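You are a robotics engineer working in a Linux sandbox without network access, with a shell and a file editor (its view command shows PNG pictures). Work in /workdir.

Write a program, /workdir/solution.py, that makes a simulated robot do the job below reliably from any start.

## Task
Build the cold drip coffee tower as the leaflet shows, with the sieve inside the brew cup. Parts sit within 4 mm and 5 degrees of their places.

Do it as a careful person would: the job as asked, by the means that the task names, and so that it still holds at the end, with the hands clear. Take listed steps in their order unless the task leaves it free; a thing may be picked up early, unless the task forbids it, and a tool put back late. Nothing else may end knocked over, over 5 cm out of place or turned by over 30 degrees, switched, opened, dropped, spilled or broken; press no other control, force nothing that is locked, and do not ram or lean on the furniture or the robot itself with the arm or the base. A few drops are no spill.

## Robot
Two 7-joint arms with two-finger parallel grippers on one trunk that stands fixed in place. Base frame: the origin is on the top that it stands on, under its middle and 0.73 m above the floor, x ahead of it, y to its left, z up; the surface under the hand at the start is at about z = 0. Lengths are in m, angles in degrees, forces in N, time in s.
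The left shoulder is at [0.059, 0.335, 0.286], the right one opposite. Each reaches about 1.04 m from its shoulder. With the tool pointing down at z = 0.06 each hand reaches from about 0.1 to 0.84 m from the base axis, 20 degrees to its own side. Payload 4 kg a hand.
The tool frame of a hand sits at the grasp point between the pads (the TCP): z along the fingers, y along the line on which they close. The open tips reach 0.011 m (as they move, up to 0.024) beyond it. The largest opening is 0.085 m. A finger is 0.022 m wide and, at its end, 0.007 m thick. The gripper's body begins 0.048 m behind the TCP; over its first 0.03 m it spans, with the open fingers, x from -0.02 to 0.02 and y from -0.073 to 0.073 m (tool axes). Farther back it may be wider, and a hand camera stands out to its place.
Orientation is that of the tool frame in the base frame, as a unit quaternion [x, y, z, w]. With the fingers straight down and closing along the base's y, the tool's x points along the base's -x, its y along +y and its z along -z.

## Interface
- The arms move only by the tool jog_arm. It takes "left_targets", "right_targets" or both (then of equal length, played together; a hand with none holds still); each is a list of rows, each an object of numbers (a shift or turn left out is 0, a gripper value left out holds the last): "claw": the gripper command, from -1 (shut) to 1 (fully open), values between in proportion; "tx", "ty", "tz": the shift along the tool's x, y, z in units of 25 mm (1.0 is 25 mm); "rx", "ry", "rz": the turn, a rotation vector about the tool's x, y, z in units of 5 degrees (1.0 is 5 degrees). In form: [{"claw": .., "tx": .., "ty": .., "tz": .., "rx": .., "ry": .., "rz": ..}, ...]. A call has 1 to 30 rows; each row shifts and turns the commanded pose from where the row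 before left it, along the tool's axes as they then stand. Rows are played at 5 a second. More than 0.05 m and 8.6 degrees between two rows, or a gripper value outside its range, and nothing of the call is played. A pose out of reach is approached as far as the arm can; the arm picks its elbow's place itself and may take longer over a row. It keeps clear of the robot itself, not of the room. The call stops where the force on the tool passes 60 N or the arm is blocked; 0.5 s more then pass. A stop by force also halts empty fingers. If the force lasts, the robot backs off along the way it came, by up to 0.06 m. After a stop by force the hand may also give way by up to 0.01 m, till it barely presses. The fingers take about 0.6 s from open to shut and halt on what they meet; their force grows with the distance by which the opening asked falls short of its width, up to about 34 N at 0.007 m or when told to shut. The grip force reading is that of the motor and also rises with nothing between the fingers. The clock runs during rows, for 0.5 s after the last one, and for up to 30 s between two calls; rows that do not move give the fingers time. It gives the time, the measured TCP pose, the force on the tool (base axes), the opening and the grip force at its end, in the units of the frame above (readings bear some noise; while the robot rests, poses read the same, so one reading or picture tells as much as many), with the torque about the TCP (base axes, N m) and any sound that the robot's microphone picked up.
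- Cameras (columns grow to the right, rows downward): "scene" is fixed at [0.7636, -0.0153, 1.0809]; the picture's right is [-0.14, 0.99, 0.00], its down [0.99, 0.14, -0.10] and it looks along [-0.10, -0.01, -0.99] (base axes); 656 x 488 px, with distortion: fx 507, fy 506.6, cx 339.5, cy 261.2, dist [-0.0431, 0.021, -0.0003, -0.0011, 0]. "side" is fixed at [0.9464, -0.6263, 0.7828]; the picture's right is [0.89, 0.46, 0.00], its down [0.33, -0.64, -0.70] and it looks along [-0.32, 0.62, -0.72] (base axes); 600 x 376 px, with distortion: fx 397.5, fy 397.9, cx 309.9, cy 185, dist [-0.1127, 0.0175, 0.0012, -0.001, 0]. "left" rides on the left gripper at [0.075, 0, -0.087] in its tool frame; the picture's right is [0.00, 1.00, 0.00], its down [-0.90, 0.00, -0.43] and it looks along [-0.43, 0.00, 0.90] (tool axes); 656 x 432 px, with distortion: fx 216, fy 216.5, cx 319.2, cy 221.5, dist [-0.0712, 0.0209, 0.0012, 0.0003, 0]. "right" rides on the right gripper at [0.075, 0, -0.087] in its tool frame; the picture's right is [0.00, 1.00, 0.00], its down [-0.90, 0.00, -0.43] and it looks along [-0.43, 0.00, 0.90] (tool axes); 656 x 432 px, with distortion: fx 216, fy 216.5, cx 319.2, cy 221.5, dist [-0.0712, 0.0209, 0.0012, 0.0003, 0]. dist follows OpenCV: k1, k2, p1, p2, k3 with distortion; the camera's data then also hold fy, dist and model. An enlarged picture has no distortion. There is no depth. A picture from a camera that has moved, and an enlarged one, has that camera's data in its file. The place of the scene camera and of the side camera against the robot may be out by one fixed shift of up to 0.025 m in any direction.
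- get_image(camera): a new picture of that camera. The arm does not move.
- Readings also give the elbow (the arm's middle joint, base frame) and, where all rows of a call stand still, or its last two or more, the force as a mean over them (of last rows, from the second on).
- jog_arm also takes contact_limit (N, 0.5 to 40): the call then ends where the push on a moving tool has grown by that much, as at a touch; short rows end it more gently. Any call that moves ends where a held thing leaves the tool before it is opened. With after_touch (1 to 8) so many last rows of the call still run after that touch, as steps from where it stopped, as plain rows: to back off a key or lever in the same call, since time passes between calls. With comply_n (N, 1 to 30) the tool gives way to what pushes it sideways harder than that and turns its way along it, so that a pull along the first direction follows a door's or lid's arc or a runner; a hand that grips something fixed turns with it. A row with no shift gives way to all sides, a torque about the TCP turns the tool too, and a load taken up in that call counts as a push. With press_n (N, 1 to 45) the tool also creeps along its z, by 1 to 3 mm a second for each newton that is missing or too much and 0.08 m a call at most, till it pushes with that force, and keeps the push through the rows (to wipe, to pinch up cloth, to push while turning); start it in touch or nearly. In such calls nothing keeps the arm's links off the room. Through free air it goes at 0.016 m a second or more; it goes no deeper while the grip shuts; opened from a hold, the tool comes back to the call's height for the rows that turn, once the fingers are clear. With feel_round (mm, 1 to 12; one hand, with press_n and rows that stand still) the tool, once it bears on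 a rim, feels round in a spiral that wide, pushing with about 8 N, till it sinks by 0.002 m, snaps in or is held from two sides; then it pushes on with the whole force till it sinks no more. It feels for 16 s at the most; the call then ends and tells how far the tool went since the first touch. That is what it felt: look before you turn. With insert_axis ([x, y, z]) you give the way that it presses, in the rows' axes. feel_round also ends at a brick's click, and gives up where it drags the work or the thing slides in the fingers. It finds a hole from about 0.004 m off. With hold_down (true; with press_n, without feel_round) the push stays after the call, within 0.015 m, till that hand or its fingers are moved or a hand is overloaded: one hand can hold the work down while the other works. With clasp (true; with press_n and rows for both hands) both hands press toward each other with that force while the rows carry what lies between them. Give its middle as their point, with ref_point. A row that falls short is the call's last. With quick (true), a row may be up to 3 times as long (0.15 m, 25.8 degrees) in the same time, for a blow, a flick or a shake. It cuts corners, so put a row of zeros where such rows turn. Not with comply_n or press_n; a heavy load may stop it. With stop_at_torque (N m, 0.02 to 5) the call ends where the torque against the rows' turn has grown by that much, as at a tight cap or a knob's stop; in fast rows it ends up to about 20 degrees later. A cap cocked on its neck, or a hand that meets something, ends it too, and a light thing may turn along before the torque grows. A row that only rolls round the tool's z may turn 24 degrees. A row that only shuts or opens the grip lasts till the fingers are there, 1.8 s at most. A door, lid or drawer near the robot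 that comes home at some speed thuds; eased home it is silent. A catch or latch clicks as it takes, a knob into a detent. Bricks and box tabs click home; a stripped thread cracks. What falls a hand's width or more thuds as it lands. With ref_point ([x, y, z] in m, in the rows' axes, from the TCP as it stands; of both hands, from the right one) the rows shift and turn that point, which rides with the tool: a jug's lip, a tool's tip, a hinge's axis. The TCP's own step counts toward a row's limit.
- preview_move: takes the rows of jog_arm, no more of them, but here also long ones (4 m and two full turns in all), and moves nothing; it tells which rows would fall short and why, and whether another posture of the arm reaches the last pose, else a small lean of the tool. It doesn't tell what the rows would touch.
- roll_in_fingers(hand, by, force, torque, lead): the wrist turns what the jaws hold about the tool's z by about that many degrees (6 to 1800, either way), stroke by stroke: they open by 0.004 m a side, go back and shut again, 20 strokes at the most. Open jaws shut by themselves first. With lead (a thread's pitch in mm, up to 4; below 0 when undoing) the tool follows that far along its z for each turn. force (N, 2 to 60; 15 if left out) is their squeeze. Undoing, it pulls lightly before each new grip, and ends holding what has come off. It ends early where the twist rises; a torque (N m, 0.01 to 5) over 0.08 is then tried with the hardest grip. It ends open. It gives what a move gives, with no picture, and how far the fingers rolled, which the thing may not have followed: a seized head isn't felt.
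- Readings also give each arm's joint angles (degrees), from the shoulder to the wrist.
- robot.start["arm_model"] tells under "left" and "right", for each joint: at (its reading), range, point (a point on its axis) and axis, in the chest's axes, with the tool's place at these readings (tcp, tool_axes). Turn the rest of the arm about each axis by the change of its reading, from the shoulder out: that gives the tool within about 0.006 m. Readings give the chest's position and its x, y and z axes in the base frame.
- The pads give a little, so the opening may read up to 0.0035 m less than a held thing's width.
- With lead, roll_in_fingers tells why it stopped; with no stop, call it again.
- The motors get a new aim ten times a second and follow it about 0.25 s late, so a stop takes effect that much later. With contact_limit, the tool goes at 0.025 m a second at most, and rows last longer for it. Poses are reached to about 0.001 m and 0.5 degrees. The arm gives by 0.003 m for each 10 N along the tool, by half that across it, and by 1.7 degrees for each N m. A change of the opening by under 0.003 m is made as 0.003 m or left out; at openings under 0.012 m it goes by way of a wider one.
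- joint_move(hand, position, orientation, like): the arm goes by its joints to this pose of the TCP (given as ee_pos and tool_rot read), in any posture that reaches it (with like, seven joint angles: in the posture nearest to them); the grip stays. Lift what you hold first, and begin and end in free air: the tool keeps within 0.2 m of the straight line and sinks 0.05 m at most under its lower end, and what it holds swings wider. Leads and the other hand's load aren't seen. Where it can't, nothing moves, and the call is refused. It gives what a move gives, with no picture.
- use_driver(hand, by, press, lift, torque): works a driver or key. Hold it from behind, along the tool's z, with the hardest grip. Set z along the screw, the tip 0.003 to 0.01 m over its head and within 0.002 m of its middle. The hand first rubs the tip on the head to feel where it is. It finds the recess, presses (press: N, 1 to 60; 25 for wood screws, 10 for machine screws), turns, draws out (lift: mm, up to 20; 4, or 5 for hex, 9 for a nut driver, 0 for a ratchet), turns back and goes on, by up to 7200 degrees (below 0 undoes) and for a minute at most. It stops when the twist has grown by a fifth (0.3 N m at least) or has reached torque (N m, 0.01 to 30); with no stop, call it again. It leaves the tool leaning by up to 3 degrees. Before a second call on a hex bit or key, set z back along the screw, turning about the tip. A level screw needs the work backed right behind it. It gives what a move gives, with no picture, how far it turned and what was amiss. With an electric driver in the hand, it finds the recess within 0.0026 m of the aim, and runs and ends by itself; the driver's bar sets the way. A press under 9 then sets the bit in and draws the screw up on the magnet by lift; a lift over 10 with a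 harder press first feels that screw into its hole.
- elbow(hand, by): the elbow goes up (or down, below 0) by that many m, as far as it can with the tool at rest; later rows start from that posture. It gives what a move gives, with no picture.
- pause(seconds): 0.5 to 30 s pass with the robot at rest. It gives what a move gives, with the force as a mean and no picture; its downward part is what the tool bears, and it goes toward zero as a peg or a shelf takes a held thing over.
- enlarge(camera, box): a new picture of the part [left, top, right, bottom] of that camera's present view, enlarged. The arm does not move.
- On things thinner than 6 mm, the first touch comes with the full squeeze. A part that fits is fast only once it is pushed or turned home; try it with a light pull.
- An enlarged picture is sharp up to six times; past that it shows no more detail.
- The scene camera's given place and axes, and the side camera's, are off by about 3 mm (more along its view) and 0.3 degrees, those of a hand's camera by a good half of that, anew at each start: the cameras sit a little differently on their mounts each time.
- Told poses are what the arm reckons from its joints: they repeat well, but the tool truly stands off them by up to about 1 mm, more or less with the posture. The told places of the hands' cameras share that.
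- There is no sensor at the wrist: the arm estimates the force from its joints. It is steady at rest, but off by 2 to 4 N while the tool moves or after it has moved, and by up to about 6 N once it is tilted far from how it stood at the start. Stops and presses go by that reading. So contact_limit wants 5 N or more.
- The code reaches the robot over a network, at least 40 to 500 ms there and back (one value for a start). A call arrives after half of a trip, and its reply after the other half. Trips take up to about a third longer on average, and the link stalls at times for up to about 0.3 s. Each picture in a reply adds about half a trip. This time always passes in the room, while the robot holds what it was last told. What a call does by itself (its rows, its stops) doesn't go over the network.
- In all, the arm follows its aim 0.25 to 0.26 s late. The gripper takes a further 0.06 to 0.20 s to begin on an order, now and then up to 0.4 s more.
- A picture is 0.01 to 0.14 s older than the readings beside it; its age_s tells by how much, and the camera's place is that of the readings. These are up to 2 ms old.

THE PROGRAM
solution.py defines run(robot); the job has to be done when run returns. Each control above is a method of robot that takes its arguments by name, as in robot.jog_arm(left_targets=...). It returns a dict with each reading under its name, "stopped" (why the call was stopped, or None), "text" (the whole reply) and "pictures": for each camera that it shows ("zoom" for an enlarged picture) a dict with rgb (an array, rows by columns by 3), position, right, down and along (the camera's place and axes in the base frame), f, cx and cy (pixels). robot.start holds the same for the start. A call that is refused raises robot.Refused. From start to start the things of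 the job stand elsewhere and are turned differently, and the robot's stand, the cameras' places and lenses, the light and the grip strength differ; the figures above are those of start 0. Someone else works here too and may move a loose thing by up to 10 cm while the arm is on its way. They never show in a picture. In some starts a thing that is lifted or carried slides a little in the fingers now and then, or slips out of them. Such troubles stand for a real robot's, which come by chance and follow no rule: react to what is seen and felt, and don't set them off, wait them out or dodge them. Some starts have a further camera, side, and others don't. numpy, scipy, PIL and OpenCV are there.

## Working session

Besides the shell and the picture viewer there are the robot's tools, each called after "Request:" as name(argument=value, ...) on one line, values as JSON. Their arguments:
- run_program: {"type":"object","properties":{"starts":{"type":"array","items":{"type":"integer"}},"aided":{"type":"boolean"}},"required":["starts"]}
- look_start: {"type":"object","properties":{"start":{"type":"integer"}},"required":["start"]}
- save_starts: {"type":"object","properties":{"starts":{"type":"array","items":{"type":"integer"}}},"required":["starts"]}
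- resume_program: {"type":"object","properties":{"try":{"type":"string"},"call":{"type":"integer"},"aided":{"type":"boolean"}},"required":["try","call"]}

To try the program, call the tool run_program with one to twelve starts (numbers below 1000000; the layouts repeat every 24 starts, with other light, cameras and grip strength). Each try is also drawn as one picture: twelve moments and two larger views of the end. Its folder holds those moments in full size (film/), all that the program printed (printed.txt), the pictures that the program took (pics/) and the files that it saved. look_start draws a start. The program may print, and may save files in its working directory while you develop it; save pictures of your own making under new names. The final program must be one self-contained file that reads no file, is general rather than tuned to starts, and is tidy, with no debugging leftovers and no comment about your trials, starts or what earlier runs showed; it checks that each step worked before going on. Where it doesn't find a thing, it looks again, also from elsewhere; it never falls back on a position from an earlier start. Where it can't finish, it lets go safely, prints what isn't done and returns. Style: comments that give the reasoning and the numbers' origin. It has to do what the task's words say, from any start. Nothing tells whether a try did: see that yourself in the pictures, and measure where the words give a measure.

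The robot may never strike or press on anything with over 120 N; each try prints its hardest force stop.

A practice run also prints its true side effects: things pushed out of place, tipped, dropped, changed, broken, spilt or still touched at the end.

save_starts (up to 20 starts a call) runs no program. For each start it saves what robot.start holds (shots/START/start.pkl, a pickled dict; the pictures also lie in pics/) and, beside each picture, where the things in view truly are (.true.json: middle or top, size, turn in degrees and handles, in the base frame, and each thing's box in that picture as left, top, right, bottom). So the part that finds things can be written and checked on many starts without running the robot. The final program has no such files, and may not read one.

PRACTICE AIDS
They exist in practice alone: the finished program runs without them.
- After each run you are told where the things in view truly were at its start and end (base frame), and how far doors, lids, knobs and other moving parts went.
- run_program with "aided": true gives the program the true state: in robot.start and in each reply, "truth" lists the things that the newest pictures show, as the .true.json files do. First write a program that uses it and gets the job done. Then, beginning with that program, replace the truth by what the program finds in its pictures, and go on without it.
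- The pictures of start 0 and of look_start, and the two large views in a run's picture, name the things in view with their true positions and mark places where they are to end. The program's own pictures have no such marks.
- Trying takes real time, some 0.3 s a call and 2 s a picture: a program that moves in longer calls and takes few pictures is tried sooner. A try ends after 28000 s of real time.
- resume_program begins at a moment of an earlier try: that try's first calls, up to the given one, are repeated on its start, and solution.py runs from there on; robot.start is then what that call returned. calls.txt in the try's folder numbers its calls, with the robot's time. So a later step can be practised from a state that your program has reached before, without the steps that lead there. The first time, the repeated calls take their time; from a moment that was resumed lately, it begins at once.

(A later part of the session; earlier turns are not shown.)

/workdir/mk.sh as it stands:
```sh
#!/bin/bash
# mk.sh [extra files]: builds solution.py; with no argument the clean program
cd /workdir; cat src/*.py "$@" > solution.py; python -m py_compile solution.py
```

```bash
cd /workdir/runs/034_start222; grep -n -E "PLACED|TROUBLE|CHOOSE|SNAP|ELBOW|TEXT|AUDIT" log.txt | cut -c1-220 | head -90
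```

```text
21:  81.8 SNAP s0033_ready.pkl
23:  81.8 CHOOSE ('right', 'carafe [ 479.1 -212.6    8.2] tilt 0.0', 'tilt 0', array([ 0.  ,  0.  , 85.77]), 'slack', 0.008, 'cost 0.05') 0.3s
25: 104.4     ELBOW right -12 -> -4 tool moved 0.7 mm 0.00 deg dt 1.8 
41: 150.7 PLACED carafe [550.2 -24.8  28.2] tilt 0.0 off [0.24 0.42] cpu 5 real 165
42: 150.7 SNAP s0072_step1.pkl
45: 160.6 CHOOSE ('right', 'long post [ 692.6 -272.     8.2] tilt 0.0', 'tilt 0', array([  0.  ,   0.  , 124.24]), 'slack', 0.008, 'cost 0.25') 0.5s
63: 223.1 PLACED long post [580.  -77.1  14.2] tilt 0.0 off [ 29.95 -52.04] cpu 5 real 256
64: 223.1 SNAP s0114_step2.pkl
78: 254.2 CHOOSE ('right', 'long post [ 693.4 -390.4    8.2] tilt 0.0', 'tilt 8', array([  1.29,   0.  , 124.15]), 'slack', 0.008, 'cost 0.69') 0.2s
80: 269.8     ELBOW right 12 -> 12 tool moved 0.3 mm 0.00 deg dt 1.2 
96: 328.3 PLACED long post [579.8  26.6  14.2] tilt 0.0 off [29.93 51.95] cpu 4 real 379
97: 328.3 SNAP s0166_step3.pkl
100: 338.9 CHOOSE ('right', 'long post [ 693.1 -331.2    8.2] tilt 0.0', 'tilt 0', array([  0.  ,   0.  , 124.24]), 'slack', 0.008, 'cost 0.25') 0.0s
108: 383.9     ELBOW left -12 -> -3 tool moved 0.3 mm 0.07 deg dt 1.7 
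118: 408.3 PLACED long post [490.4 -25.3  14.2] tilt 0.0 off [-59.83  -0.29] cpu 5 real 479
119: 408.3 SNAP s0212_step4.pkl
122: 419.0 CHOOSE ('right', 'ring [ 520.7 -343.3    8.2] tilt 0.0', 'tilt 0', array([25.63, 44.38, 18.93]), 'slack', 0.008, 'cost 0.20') 0.2s
124: 432.0     ELBOW right 20 -> 7 tool moved 0.4 mm 0.08 deg dt 2.0 
131: 461.6     ELBOW right -13 -> -13 tool moved 0.3 mm 0.00 deg dt 1.2 
141: 493.8 PLACED ring [549.9 -24.4 144.2] tilt 0.0 off [-0.15  0.68] cpu 5 real 576
142: 493.8 SNAP s0259_step5.pkl
143: 501.4     ELBOW right -13 -> -13 tool moved 0.0 mm 0.00 deg dt 1.2 
146: 505.7 CHOOSE ('right', 'cup [ 589.4 -188.     8.2] tilt 0.0', 'tilt 0', array([ 0.  ,  0.  , 58.22]), 'slack', 0.008, 'cost 0.85') 0.2s
154: 540.3     ELBOW right -12 -> -12 tool moved 0.2 mm 0.00 deg dt 1.2 
164: 571.4 PLACED cup [549.9 -24.5 121.2] tilt 0.0 off [-0.18  0.54] cpu 6 real 661
165: 571.4 SNAP s0302_step6.pkl
169: 582.0 CHOOSE ('right', 'sieve [ 700.2 -106.1    8.2] tilt 0.0', 'tilt 0', array([ 0.  ,  0.  , 61.48]), 'slack', 0.008, 'cost 3.11') 7.1s
177: 630.9     ELBOW left -14 -> -5 tool moved 0.1 mm 0.15 deg dt 2.3 
187: 658.9 PLACED sieve [550.9 -24.7 125.7] tilt 0.0 off [0.87 0.36] cpu 13 real 753
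188: 658.9 SNAP s0346_step7.pkl
190: 669.5 CHOOSE ('left', 'dish [584.5 148.5   8.2] tilt 0.0', 'tilt 0', array([ 0.  ,  0.  , 30.33]), 'slack', 0.008, 'cost 1.62') 3.5s
207: 736.8 PLACED dish [550.2 -25.  174.2] tilt 0.0 off [0.1  0.03] cpu 10 real 859
208: 736.8 SNAP s0388_step8.pkl
211: 747.3 CHOOSE ('left', 'short post [693.1 222.    8.2] tilt 0.0', 'tilt 15', array([ 2.39,  0.  , 77.42]), 'slack', 0.008, 'cost 0.93') 1.1s
228: 812.1 PLACED short post [580.8 -77.2 153.2] tilt 0.0 off [ 30.77 -52.17] cpu 8 real 960
229: 812.1 SNAP s0429_step9.pkl
231: 823.3 CHOOSE ('left', 'short post [693.1 281.    8.2] tilt 0.0', 'tilt 8', array([ 1.29,  0.  , 79.15]), 'slack', 0.008, 'cost 0.69') 0.3s
249: 884.5 PLACED short post [580.3  26.6 153.2] tilt 0.0 off [30.25 51.64] cpu 7 real 1059
250: 884.5 SNAP s0470_step10.pkl
252: 894.9 CHOOSE ('left', 'short post [693.  340.1   8.2] tilt 0.0', 'tilt 0', array([ 0.  ,  0.  , 79.24]), 'slack', 0.008, 'cost 0.25') 0.0s
270: 958.8 PLACED short post [490.7 -25.5 153.2] tilt 0.0 off [-59.41  -0.45] cpu 7 real 1152
271: 958.8 SNAP s0513_step11.pkl
273: 969.8 CHOOSE ('left', 'ring [521.5 294.9   8.2] tilt 0.0', 'tilt 0', array([25.63, 44.38, 18.93]), 'slack', 0.008, 'cost 0.20') 0.1s
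280:1014.0     ELBOW left -16 -> -5 tool moved 0.5 mm 0.11 deg dt 1.7 
290:1043.7 PLACED ring [549.6 -25.2 238.2] tilt 0.0 off [-0.44 -0.13] cpu 7 real 1268
291:1043.7 SNAP s0559_step12.pkl
294:1054.0 CHOOSE ('right', 'reservoir [484.2 103.7  18.2] tilt 55.5', 'tilt 75', array([-3.88,  0.  , 51.04]), 'slack', 0.008, 'cost 6.67') 3.5s
296:1068.6     ELBOW right -21 -> -13 tool moved 0.9 mm 0.10 deg dt 1.6 
303:1098.5 TROUBLE something was heard to fall
304:1098.5 SNAP s0584_survey.pkl
316:1104.6 AUDIT begins
335:1111.1 TROUBLE parts have come off the tower
336:1111.1 SNAP s0592_survey.pkl
348:1136.5 TROUBLE the ring is not where it was seen
351:1148.8 TROUBLE the ring is not where it was seen
355:1160.6 TROUBLE the ring is not where it was seen
380:1204.9     ELBOW left 16 -> 9 tool moved 0.3 mm 0.10 deg dt 1.7 
383:1209.7 TROUBLE the ring is not where it was seen
385:1218.5     ELBOW left 29 -> 22 tool moved 0.5 mm 0.16 deg dt 1.5 
386:1221.5     ELBOW left 20 -> 11 tool moved 0.4 mm 0.11 deg dt 1.5 
389:1224.2 TROUBLE the ring is not where it was seen
391:1233.0     ELBOW left -21 -> -16 tool moved 0.2 mm 0.00 deg dt 1.4 
392:1235.1     ELBOW left -16 -> -10 tool moved 0.2 mm 0.11 deg dt 2.1 
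395:1237.2 TROUBLE the ring is not where it was seen
413:1265.8 TROUBLE the ring is not where it was seen
417:1273.0 TROUBLE the ring is not where it was seen
434:1303.5 TROUBLE the ring is not where it was seen
438:1311.1 TROUBLE the ring is not where it was seen
450:1340.4 TROUBLE the cup is not where it was seen
454:1348.1 TROUBLE the cup is not where it was seen
456:1354.5     ELBOW left -17 -> -12 tool moved 0.4 mm 0.00 deg dt 1.5 
457:1358.5     ELBOW left -13 -> -13 tool moved 0.3 mm 0.00 deg dt 1.3 
460:1358.5 TROUBLE the cup is not where it was seen
462:1362.4     ELBOW left -13 -> -13 tool moved 0.1 mm 0.00 deg dt 3.9 
463:1366.2     ELBOW left -13 -> -13 tool moved 0.4 mm 0.00 deg dt 1.3 
470:1373.3     ELBOW left -13 -> -13 tool moved 0.0 mm 0.00 deg dt 7.1 
473:1380.1 TROUBLE the cup is not where it was seen
477:1387.5 TROUBLE the cup is not where it was seen
481:1395.2 TROUBLE the cup is not where it was seen
491:1416.0 TROUBLE the cup is not where it was seen
493:1425.8 TROUBLE something was heard to fall
494:1425.8 SNAP s0720_survey.pkl
510:1456.6     ELBOW left -16 -> -6 tool moved 0.7 mm 0.16 deg dt 1.7 
513:1460.8 TROUBLE the ring is not where it was seen
516:1468.8 TROUBLE the ring is not where it was seen
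519:1480.2 TROUBLE the ring is not where it was seen
535:1507.5 TROUBLE the ring is not where it was seen
539:1513.6 TROUBLE the ring is not where it was seen
555:1543.5 TROUBLE the ring is not where it was seen
565:1560.0 TROUBLE the dish is not where it was seen
```

View /workdir/runs/034_start222/film.png

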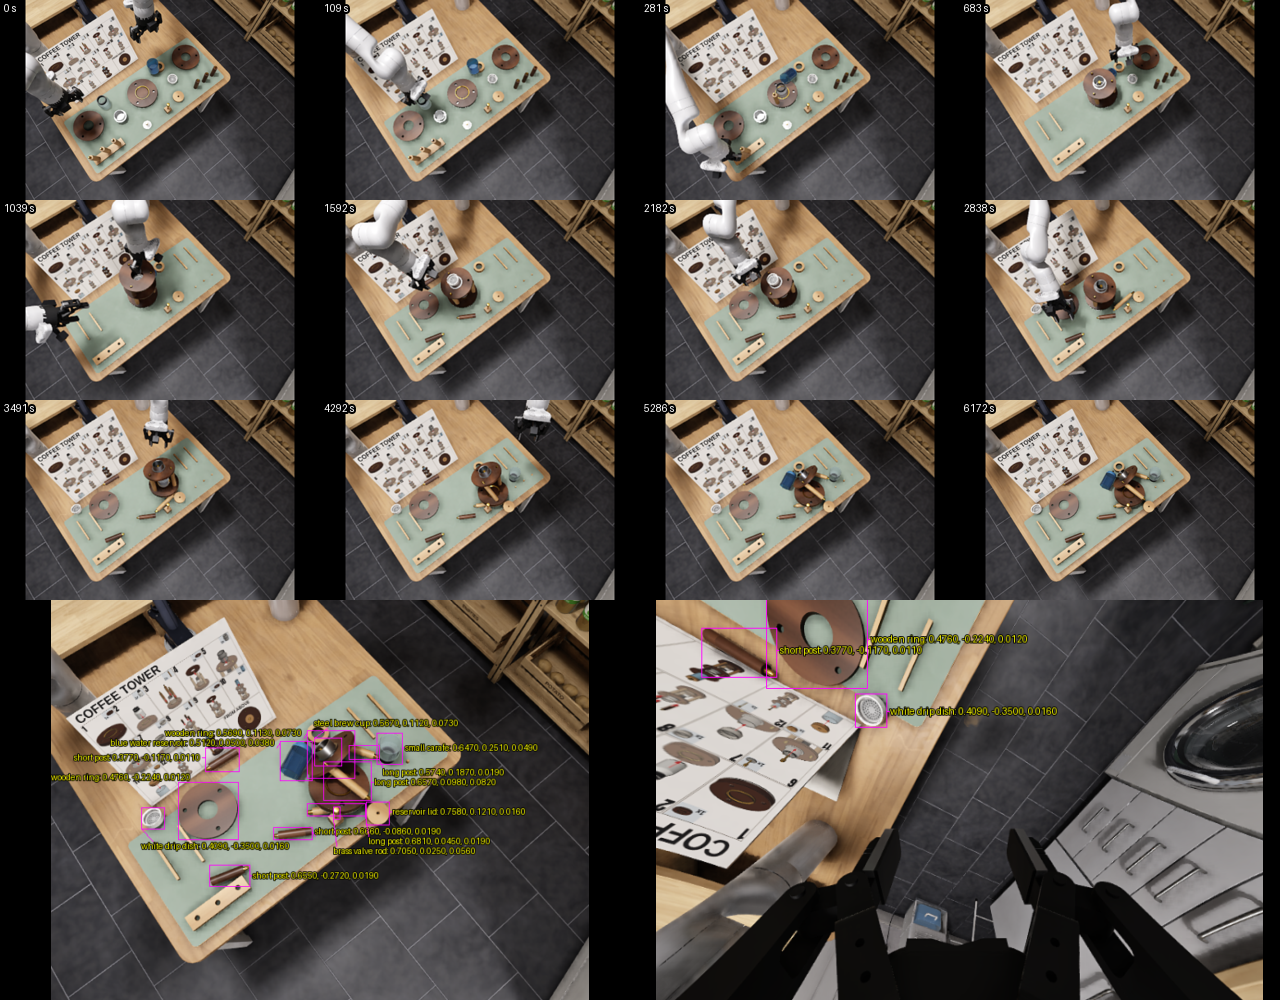

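```bash
cd /workdir/runs/034_start222; sed -n '1,24p;286,347p' log.txt | cut -c1-260; grep -n -i "reservoir" log.txt | head -20 | cut -c1-330
```

```text
  25.7     move left [ 0.57 -0.03  0.3 ] err 2.6 mm 0.50 deg j [ 27  50 -28  34  21  99 122] pred [ 23  99 121] strain 0.84
  42.6 calibrate left base [550.3 -24.9   8. ] tilt 0.0 [-1.83 -2.17 -1.88] [-0.16 -0.1   0.  ] [0.86 0.94 0.92 0.92] [-0.14 -0.11  0.1 ] [ 0.09  0.04 -0.2 ] [-0.06  0.03  0.23] [ 0.12  0.06 -0.12]
  56.6     move right [ 0.55 -0.02  0.3 ] err 3.7 mm 0.78 deg j [ 11  50 -61  50  42  98 126] pred [ -43   99 -125] strain 0.44
  73.5 calibrate right base [550.  -25.2   8.4] tilt 0.0 [-1.87 -1.18  0.38] [-0.23  0.05  0.01] [0.84 0.94 0.88 0.86] [-0.12 -0.13 -0.03] [ 0.09 -0.03 -0.16] [ 0.1   0.11 -0.21] [-0.07  0.06  0.39]
  81.8 gather 8.2s missing [] stand stand [480.7 138.    8.2] tilt 0.0
  81.8     ring [521.8 294.8   8.2] tilt 0.0 0.81
  81.8     ring [ 521.6 -343.     8.2] tilt 0.0 0.73
  81.8     reservoir [484.9  98.6   8.7] tilt 0.0 0.51
  81.8     carafe [ 479.3 -212.5    8.2] tilt 0.0 0.79
  81.8     cup [ 589.6 -187.8    8.2] tilt 0.0 0.78
  81.8     dish [584.6 148.7   8.2] tilt 0.0 0.70
  81.8     lid [681.5 111.2   8.2] tilt 0.0 0.76
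  81.8     sieve [ 699.8 -105.7    8.2] tilt 0.0 0.69
  81.8     long post [ 693.5 -271.5    8.2] tilt 0.0 0.87
  81.8     long post [ 693.8 -390.1    8.2] tilt 0.0 0.85
  81.8     long post [ 693.6 -330.8    8.2] tilt 0.0 0.84
  81.8     short post [693.6 221.6   8.2] tilt 0.0 0.74
  81.8     short post [693.6 280.7   8.2] tilt 0.0 0.72
  81.8     short post [693.5 339.7   8.2] tilt 0.0 0.71
  81.8     rod [701.8  26.3   8.2] tilt 0.0 0.83
  81.8 SNAP s0033_ready.pkl
  81.8   confirm - [('ring', 0.84), ('ring', 0.75), ('reservoir', 0.56), ('carafe', 0.73), ('cup', 0.77), ('dish', 0.71), ('lid', 0.73), ('sieve', 0.78), ('long post', 0.79), ('long post', 0.78), ('long post', 0.81), ('short post', 0.69), ('short post', 0.7), 
  81.8 CHOOSE ('right', 'carafe [ 479.1 -212.6    8.2] tilt 0.0', 'tilt 0', array([ 0.  ,  0.  , 85.77]), 'slack', 0.008, 'cost 0.05') 0.3s
  96.6   grip right 62.0 -> 62.0 0.0
1034.7   insert True miss 0.6
1038.5   grip left 60.0 -> 60.1 0.0
1043.7   locate d076 ring [549.6 -25.2 238.3] tilt 0.1 moved [0.06 0.38 0.11] 0.2deg agr [0.87 0.9 ] shifts [-0.32 -0.02  1.22] [0.16 0.03 1.27] 0.4s
1043.7   LIKE sight ring 0.89 agr 0.89 marks [290, 264]
1043.7 PLACED ring [549.6 -25.2 238.2] tilt 0.0 off [-0.44 -0.13] cpu 7 real 1268
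1043.7 SNAP s0559_step12.pkl
1050.7     move left [0.42 0.52 0.34] err 2.1 mm 0.19 deg j [-16  13  16  86  -4  82  62] pred [-3 82 61] strain 0.00
1054.0   confirm - [('lid', 0.74), ('rod', 0.81), ('reservoir', 0.45)]  []
1054.0 CHOOSE ('right', 'reservoir [484.2 103.7  18.2] tilt 55.5', 'tilt 75', array([-3.88,  0.  , 51.04]), 'slack', 0.008, 'cost 6.67') 3.5s
1062.1   grip right 76.0 -> 76.4 0.1
1068.6     ELBOW right -21 -> -13 tool moved 0.9 mm 0.10 deg dt 1.6 
1076.7   locate d077 reservoir [483.3 104.7  18.3] tilt 55.7 moved [-0.01  0.02 -0.01] 0.1deg agr [0.63 0.68] shifts [0. 0. 0.] [0. 0. 0.] 0.4s
1076.7   locate d078 reservoir [479.9 112.9  38.2] tilt 90.0 moved [-0.01 -0.11  0.  ] 0.2deg agr [0.42 0.32] shifts [0. 0. 0.] [0. 0. 0.] 0.3s
1076.7   inspected reservoir [483.3 104.7  18.3] tilt 55.7 0.64
1084.5   locate d079 reservoir [483.4 104.6  18.4] tilt 55.7 moved [ 0.11 -0.06  0.14] 0.0deg agr [0.65] shifts [0. 0. 0.] 0.1s
1088.5   feel right left 1.3 F [2.1 0.1 1.5] j [51 50 -8 87 49 46 28] 
1092.0   grip right 0.0 -> 59.5 38.5
1098.5 TROUBLE something was heard to fall
1098.5 SNAP s0584_survey.pkl
1098.5       TRUTH long post [577. -83.  91.] tilt 6
1098.5       TRUTH short post [ 655. -272.   19.] tilt 90
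1098.5       TRUTH long post [487. -31.  90.] tilt 5
1098.5       TRUTH short post [589. -80. 168.] tilt 101
1098.5       TRUTH short post [ 378. -117.   11.] tilt 90
1098.5       TRUTH wooden ring [544. -37. 156.] tilt 12
1098.5       TRUTH wooden ring [ 476. -223.   13.] tilt 180
1098.5       TRUTH steel brew cup [543. -38. 158.] tilt 12
1098.5       TRUTH coffee sieve [543. -37. 154.] tilt 12
1098.5       TRUTH white drip dish [539. -44. 191.] tilt 12
1104.6   confirm - [('lid', 0.73), ('rod', 0.81)]  []
1104.6 AUDIT begins
1111.1     move left [0.56 0.24 0.25] err 2.3 mm 0.46 deg j [  4  36  16  73 -33  86 -10] pred [-32  86 -11] strain 0.00
1111.1   locate d080 ring [549.3 -25.5 237.6] tilt 0.5 moved [-0.05 -0.01 -0.55] 0.5deg agr [0.29] shifts [ 0.02 -0.02  0.11] 0.0s
1111.1   LIKE audit ring 0.13 agr 0.29 marks [104]
1111.1   locate d081 short post [579.7  29.  152.9] tilt 2.0 moved [-0.03  0.46 -0.29] 2.0deg agr [0.36] shifts [ 0.02 -0.02  0.11] 0.0s
1111.1   LIKE audit short post 0.26 agr 0.36 marks [100]
1111.1   locate d082 short post [580.9 -76.2 154.1] tilt 0.9 moved [0.06 1.59 0.95] 0.9deg agr [0.33] shifts [ 0.02 -0.02  0.11] 0.0s
1111.1   LIKE audit short post 0.18 agr 0.33 marks [111]
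1111.1   locate d083 dish [550.7 -22.6 174.1] tilt 0.3 moved [ 1.29  2.63 -0.04] 0.3deg agr [0.37] shifts [ 0.02 -0.02  0.11] 0.0s
1111.1   LIKE audit dish 0.21 agr 0.37 marks [142]
1111.1   locate d084 cup [549.4 -26.3 121.1] tilt 1.3 moved [ 0.   -0.12 -0.03] 1.3deg agr [0.25] shifts [ 0.02 -0.02  0.11] 0.0s
1111.1   LIKE audit cup 0.10 agr 0.25 marks [162]
1111.1   locate d085 ring [548.8 -24.8 144.4] tilt 0.5 moved [-0.29  0.38  0.29] 0.5deg agr [0.29] shifts [ 0.02 -0.02  0.11] 0.0s
1111.1   LIKE audit ring 0.25 agr 0.29 marks [176]
1111.1   locate d086 long post [489.3 -26.   13.4] tilt 1.0 moved [-0.55 -0.8  -0.74] 1.0deg agr [0.68] shifts [ 0.02 -0.02  0.11] 0.0s
1111.1   locate d087 long post [579.1  26.6  14.4] tilt 0.4 moved [-0.32  0.1   0.27] 0.4deg agr [0.74] shifts [ 0.02 -0.02  0.11] 0.0s
1111.1   locate d088 long post [578.6 -79.7  14.5] tilt 0.8 moved [-1.82 -2.72  0.29] 0.8deg agr [0.53] shifts [ 0.02 -0.02  0.11] 0.0s
1111.1   LIKE audit long post 0.34 agr 0.53 marks [107]
1111.1   locate d089 carafe [550.2 -26.1  28.6] tilt 0.5 moved [ 0.9  -0.34  0.48] 0.5deg agr [0.81] shifts [ 0.02 -0.02  0.11] 0.0s
1111.1 TROUBLE parts have come off the tower
1111.1 SNAP s0592_survey.pkl
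1116.3   confirm - [('lid', 0.73), ('rod', 0.81)]  []
1116.3 FIND d090 ring 2.3s scene changes 2
1125.7     move left [0.64 0.1  0.32] err 3.4 mm 0.56 deg j [30 30  6 69  8 62  2] pred [10 62  0] strain 0.00
1125.7 FIND d091 ring 4.3s left changes False
1125.7       ring [527.  -49.2  53.8] tilt 23.0 0.43 credit [1.]
1125.7       ring [ 448.5 -125.    14.9] tilt 0.0 0.38 credit [1.]
1125.7       ring [512.4  34.   38.9] tilt 20.8 0.37 credit [1.]
1125.7       ring [524.2 -71.5  47.7] tilt 25.0 0.34 credit [1.]
1125.7       ring [433.3 -84.2   8.2] tilt 0.0 0.29 credit [1.]
1136.5   locate d092 ring [550.5 -43.3 115.7] tilt 21.5 moved [-0.09  0.07 -0.05] 0.1deg agr [0.32 0.34] shifts [0. 0. 0.] [0. 0. 0.] 0.3s
1136.5   locate d093 ring [551.8 -46.   86.2] tilt 90.0 moved [-0.52 -0.49  0.  ] 0.1deg agr [0.27 0.25] shifts [0. 0. 0.] [0. 0. 0.] 0.2s
8:  81.8     reservoir [484.9  98.6   8.7] tilt 0.0 0.51
22:  81.8   confirm - [('ring', 0.84), ('ring', 0.75), ('reservoir', 0.56), ('carafe', 0.73), ('cup', 0.77), ('dish', 0.71), ('lid', 0.73), ('sieve', 0.78), ('long post', 0.79), ('long post', 0.78), ('long post', 0.81), ('short post', 0.69), ('short post', 0.7), ('short post', 0.69), ('rod', 0.81)]  []
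44: 160.6   confirm - [('ring', 0.84), ('ring', 0.75), ('reservoir', 0.5), ('cup', 0.78), ('dish', 0.7), ('lid', 0.72), ('sieve', 0.78), ('long post', 0.77), ('long post', 0.78), ('long post', 0.8), ('short post', 0.69), ('short post', 0.69), ('short post', 0.69), ('rod', 0.81)]  []
53: 189.4       TRUTH blue water reservoir [499.  64.  47.] tilt 56
67: 232.9   confirm d013 [('ring', 0.84), ('ring', 0.75), ('reservoir', 0.08), ('cup', 0.77), ('dish', 0.7), ('lid', 0.73), ('sieve', 0.78), ('long post', 0.78), ('long post', 0.82), ('short post', 0.7), ('short post', 0.68), ('short post', 0.68), ('rod', 0.82)] ABSENT ['reservoir']
68: 232.9 FIND d014 reservoir 10.4s scene changes 4467
69: 232.9       reservoir [485.5 102.6  18.6] tilt 55.5 0.55 credit [1.]
70: 232.9       reservoir [485.  102.7  18.4] tilt 55.3 0.55 credit [1.]
71: 232.9       reservoir [485.6 102.7  18.5] tilt 55.4 0.55 credit [1.]
72: 232.9       reservoir [485.5 102.7  18.5] tilt 55.4 0.54 credit [1.]
73: 232.9       reservoir [489.2  23.3  11.9] tilt 27.3 0.45 credit [1.]
74: 254.2   locate d015 reservoir [484.2 103.7  18.2] tilt 55.5 moved [-0. -0.  0.] 0.0deg agr [0.67 0.62] shifts [0. 0. 0.] [0. 0. 0.] 0.3s
75: 254.2   locate d016 reservoir [481.  112.2  38.2] tilt 90.0 moved [ 0.02 -0.02  0.  ] 0.0deg agr [0.31 0.39] shifts [0. 0. 0.] [0. 0. 0.] 0.2s
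76: 254.2   inspected reservoir [484.2 103.7  18.2] tilt 55.5 0.62
77: 254.2   VERIFY True reservoir [484.2 103.7  18.2] tilt 55.5
99: 338.9   confirm - [('ring', 0.85), ('ring', 0.75), ('cup', 0.77), ('dish', 0.7), ('lid', 0.73), ('sieve', 0.78), ('long post', 0.8), ('short post', 0.69), ('short post', 0.69), ('short post', 0.69), ('rod', 0.81), ('reservoir', 0.61)]  []
121: 419.0   confirm - [('ring', 0.84), ('ring', 0.75), ('cup', 0.78), ('dish', 0.7), ('lid', 0.73), ('sieve', 0.78), ('short post', 0.7), ('short post', 0.69), ('short post', 0.69), ('rod', 0.81), ('reservoir', 0.6)]  []
145: 505.7   confirm - [('ring', 0.84), ('cup', 0.78), ('dish', 0.7), ('lid', 0.73), ('sieve', 0.78), ('short post', 0.69), ('short post', 0.7), ('short post', 0.69), ('rod', 0.81), ('reservoir', 0.56)]  []
168: 582.0   confirm - [('ring', 0.84), ('dish', 0.7), ('lid', 0.73), ('sieve', 0.78), ('short post', 0.7), ('short post', 0.7), ('short post', 0.68), ('rod', 0.82), ('reservoir', 0.59)]  []
189: 669.5   confirm - [('ring', 0.84), ('dish', 0.7), ('lid', 0.74), ('short post', 0.69), ('short post', 0.7), ('short post', 0.69), ('rod', 0.8), ('reservoir', 0.59)]  []
```

```bash
cd /workdir/runs/033_start222; sed -n '575,626p' calls.txt | cut -c1-200; cat printed.txt | head -20; cd ..; for d in *; do echo ${d#*_start} ; done | awk '{c[$1%24]++} END{for(i=0;i<24;i++) printf "%d:%d ", i, c[i]; print ""}'; cat ../res.py; ls ../dev
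```

```text
575 1054.0 s enlarge
576 1054.6 s enlarge
577 1060.0 s jog_arm
578 1064.9 s jog_arm
579 1067.4 s jog_arm
580 1067.8 s enlarge
581 1069.3 s jog_arm
582 1071.4 s jog_arm
583 1072.7 s jog_arm
584 1073.1 s enlarge
585 1077.5 s jog_arm
586 1077.9 s enlarge
587 1081.5 s jog_arm
588 1082.8 s jog_arm
589 1084.0 s jog_arm
590 1085.3 s jog_arm
591 1087.3 s jog_arm
592 1090.0 s jog_arm
593 1093.8 s jog_arm
594 1100.7 s jog_arm
595 1102.7 s jog_arm
596 1107.8 s jog_arm
597 1109.3 s jog_arm
598 1109.7 s enlarge
599 1110.3 s enlarge
600 1114.4 s jog_arm
601 1116.5 s jog_arm
602 1118.7 s jog_arm
603 1123.5 s jog_arm
604 1124.9 s jog_arm
605 1130.3 s jog_arm
606 1131.8 s elbow
607 1132.2 s enlarge
608 1132.7 s enlarge
609 1133.3 s enlarge
610 1133.9 s enlarge
611 1134.5 s enlarge
612 1140.5 s jog_arm
613 1142.6 s elbow
614 1147.5 s jog_arm
615 1148.6 s jog_arm
616 1148.9 s enlarge
617 1149.5 s enlarge
618 1153.9 s jog_arm
619 1158.7 s jog_arm
620 1160.7 s jog_arm
621 1163.6 s jog_arm
622 1169.1 s jog_arm
623 1170.7 s elbow
624 1171.9 s jog_arm
625 1173.6 s elbow
626 1174.0 s enlarge
Trouble: the right arm does not reach [ 0.549 -0.029  0.305].
Trouble: something was heard to fall.
Trouble: something was heard to fall.
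Trouble: parts have come off the tower.
Trouble: the right arm has no clear way to [0.49  0.084 0.084].
Trouble: the right arm has no clear way to [0.49  0.084 0.084].
Trouble: the right arm has no clear way to [0.49  0.084 0.084].
Trouble: the right arm does not reach [0.49  0.084 0.264].
Trouble: the left arm has no clear way to [0.42 0.52 0.34].
Trouble: the left arm has no clear way to [0.42 0.52 0.34].
Trouble: the left arm has no clear way to [0.42 0.52 0.34].
Trouble: the right arm does not reach [0.49  0.084 0.264].
Not in place: long post, ring, cup, dish, short post, short post, ring, reservoir, lid, rod.
0:8 1:2 2:3 3:1 4:7 5:1 6:3 7:1 8:2 9:4 10:3 11:14 12:2 13:5 14:3 15:4 16:3 17:2 18:2 19:2 20:2 21:2 22:2 23:1 
# res.py RUN call : builds a dev solution.py that resumes from that snapshot
import sys,glob,base64,zlib,os
f=glob.glob(f'/workdir/runs/{sys.argv[1]}/s{int(sys.argv[2]):04d}_*.pkl')[0]
open('/workdir/dev/resume.py','w').write('_RESUME = (%d, %r, %r)\n'%(int(sys.argv[2]),base64.b64encode(zlib.compress(open(f,'rb').read())),os.path.basename(f)))
os.system('/workdir/mk.sh dev/hook.py dev/resume.py '+' '.join(sys.argv[3:])); print(f)
e1.py
e2.py
e3.py
e4.py
few.py
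first.py
hook.py
lib0.py
ready.py
resume.py
```

```bash
cd /workdir; cat > solution.py <<'E'
def run(robot):
    print(robot.start["text"][:1500])
    r = robot.pause(seconds=0.5)
    print(r["text"][:200])
    for c in ("scene", "left", "right"):
        robot.get_image(camera=c)
E
```

```text
(no output)
```

Request:
resume_program(try="033_start222", call=601)

```text
start 222: the program ran to its end; ended at 1120 s after 4 calls; force stops 0; side effects: tower ring is still touched; tower tank is still touched; picture: runs/035_start222/film.png
truly, at the start (base frame, m): long post middle [0.695, -0.275, 0.085], turned 90.0 degrees; short post middle [0.695, 0.225, 0.058], turned 90.0 degrees; long post middle [0.695, -0.335, 0.085], turned 90.0 degrees; short post middle [0.695, 0.285, 0.058], turned 90.0 degrees; long post middle [0.695, -0.395, 0.085], turned 90.0 degrees; short post middle [0.695, 0.345, 0.058], turned 90.0 degrees; wooden ring middle [0.525, -0.345, 0.023], turned 90.0 degrees; wooden ring middle [0.525, 0.295, 0.023], turned 90.0 degrees; small carafe middle [0.478, -0.215, 0.049], turned -158.0 degrees; steel brew cup middle [0.59, -0.19, 0.038], turned 90.0 degrees; coffee sieve middle [0.702, -0.107, 0.03], turned -82.0 degrees; white drip dish middle [0.585, 0.151, 0.019], turned -155.0 degrees; blue water reservoir middle [0.483, 0.102, 0.06], turned 14.0 degrees; reservoir lid middle [0.683, 0.113, 0.018], turned 1.0 degrees; brass valve rod middle [0.704, 0.026, 0.057], turned 90.0 degrees; tower base middle [0.55, -0.025, 0.021], turned 90.0 degrees
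truly, at the end (base frame, m): long post middle [0.584, -0.081, 0.09], turned 82.0 degrees; short post middle [0.593, -0.104, 0.202], turned 24.0 degrees; long post middle [0.485, -0.019, 0.09], turned 123.0 degrees; short post middle [0.589, -0.014, 0.217], turned 34.0 degrees; long post middle [0.577, 0.03, 0.09], turned 158.0 degrees; short post middle [0.502, -0.069, 0.214], turned 51.0 degrees; wooden ring middle [0.551, -0.038, 0.16], turned 96.0 degrees; wooden ring middle [0.565, -0.071, 0.252], turned -145.0 degrees; small carafe middle [0.55, -0.026, 0.069], turned -144.0 degrees; steel brew cup middle [0.552, -0.039, 0.163], turned 111.0 degrees; coffee sieve middle [0.552, -0.04, 0.159], turned -68.0 degrees; white drip dish middle [0.555, -0.045, 0.196], turned -171.0 degrees; blue water reservoir middle [0.549, -0.024, 0.315], turned 140.0 degrees; reservoir lid middle [0.683, 0.113, 0.018], turned 1.0 degrees; brass valve rod middle [0.704, 0.026, 0.057], turned 90.0 degrees; tower base middle [0.55, -0.025, 0.02], turned 90.0 degrees
time_s: 1116.5
left_ee_pos: [0.346, 0.0998, 0.3818]
left_tool_rot: [0.702, 0.664, 0.002, 0.256]
left_ft_force: [1.6, 1.2, -1.6]
left_ft_torque: [-0.26, 0.04, -0.28]
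left_gripper_width: 0.0852
left_gripper_force: 0.0
left_joint angles: [9.9, -13.4, -17.1, 110.8, -16.1, 54.5, -108.1]
left_elbow: [-0.0369, 0.353, 0.695]
right_ee_pos: [0.5488, -0.0286, 0.3145]
right_tool_rot: [-0.53, 0.594, 0.392, 0.461]
right_ft_force: [1.7, -3.2, 34.0]
right_ft_torque: [-0.7, -0.05, 0.17]
right_gripper_width: 0.0595
right_gripper_force: 38.8
right_joint angles: [-8.4, 35.6, -13.4, 103.3, -81.6, 65.9, -43.0]
right_elbow: [0.301, -0.371, 0.6291]
right joints allow a turn about the tool's z of: [130.0, -220.0]
chest position: [0.0001, 0.0002, 0.2857]
chest axes: [[1.0, 0.0, 0.0006], [0.0, 1.0, 0.0], [-0.0006, 0.0, 1.0]]
time_s: 1118.0
left_ee_pos: [0.346, 0.0998, 0.3817]
left_tool_rot: [0.702, 0.664, 0.002, 0.256]
left_ft_force: [1.7, 1.4, -1.6]
left_mean force: [1.58, 1.28, -1.57]
left_ft_torque: [-0.28, 0.06, -0.31
```

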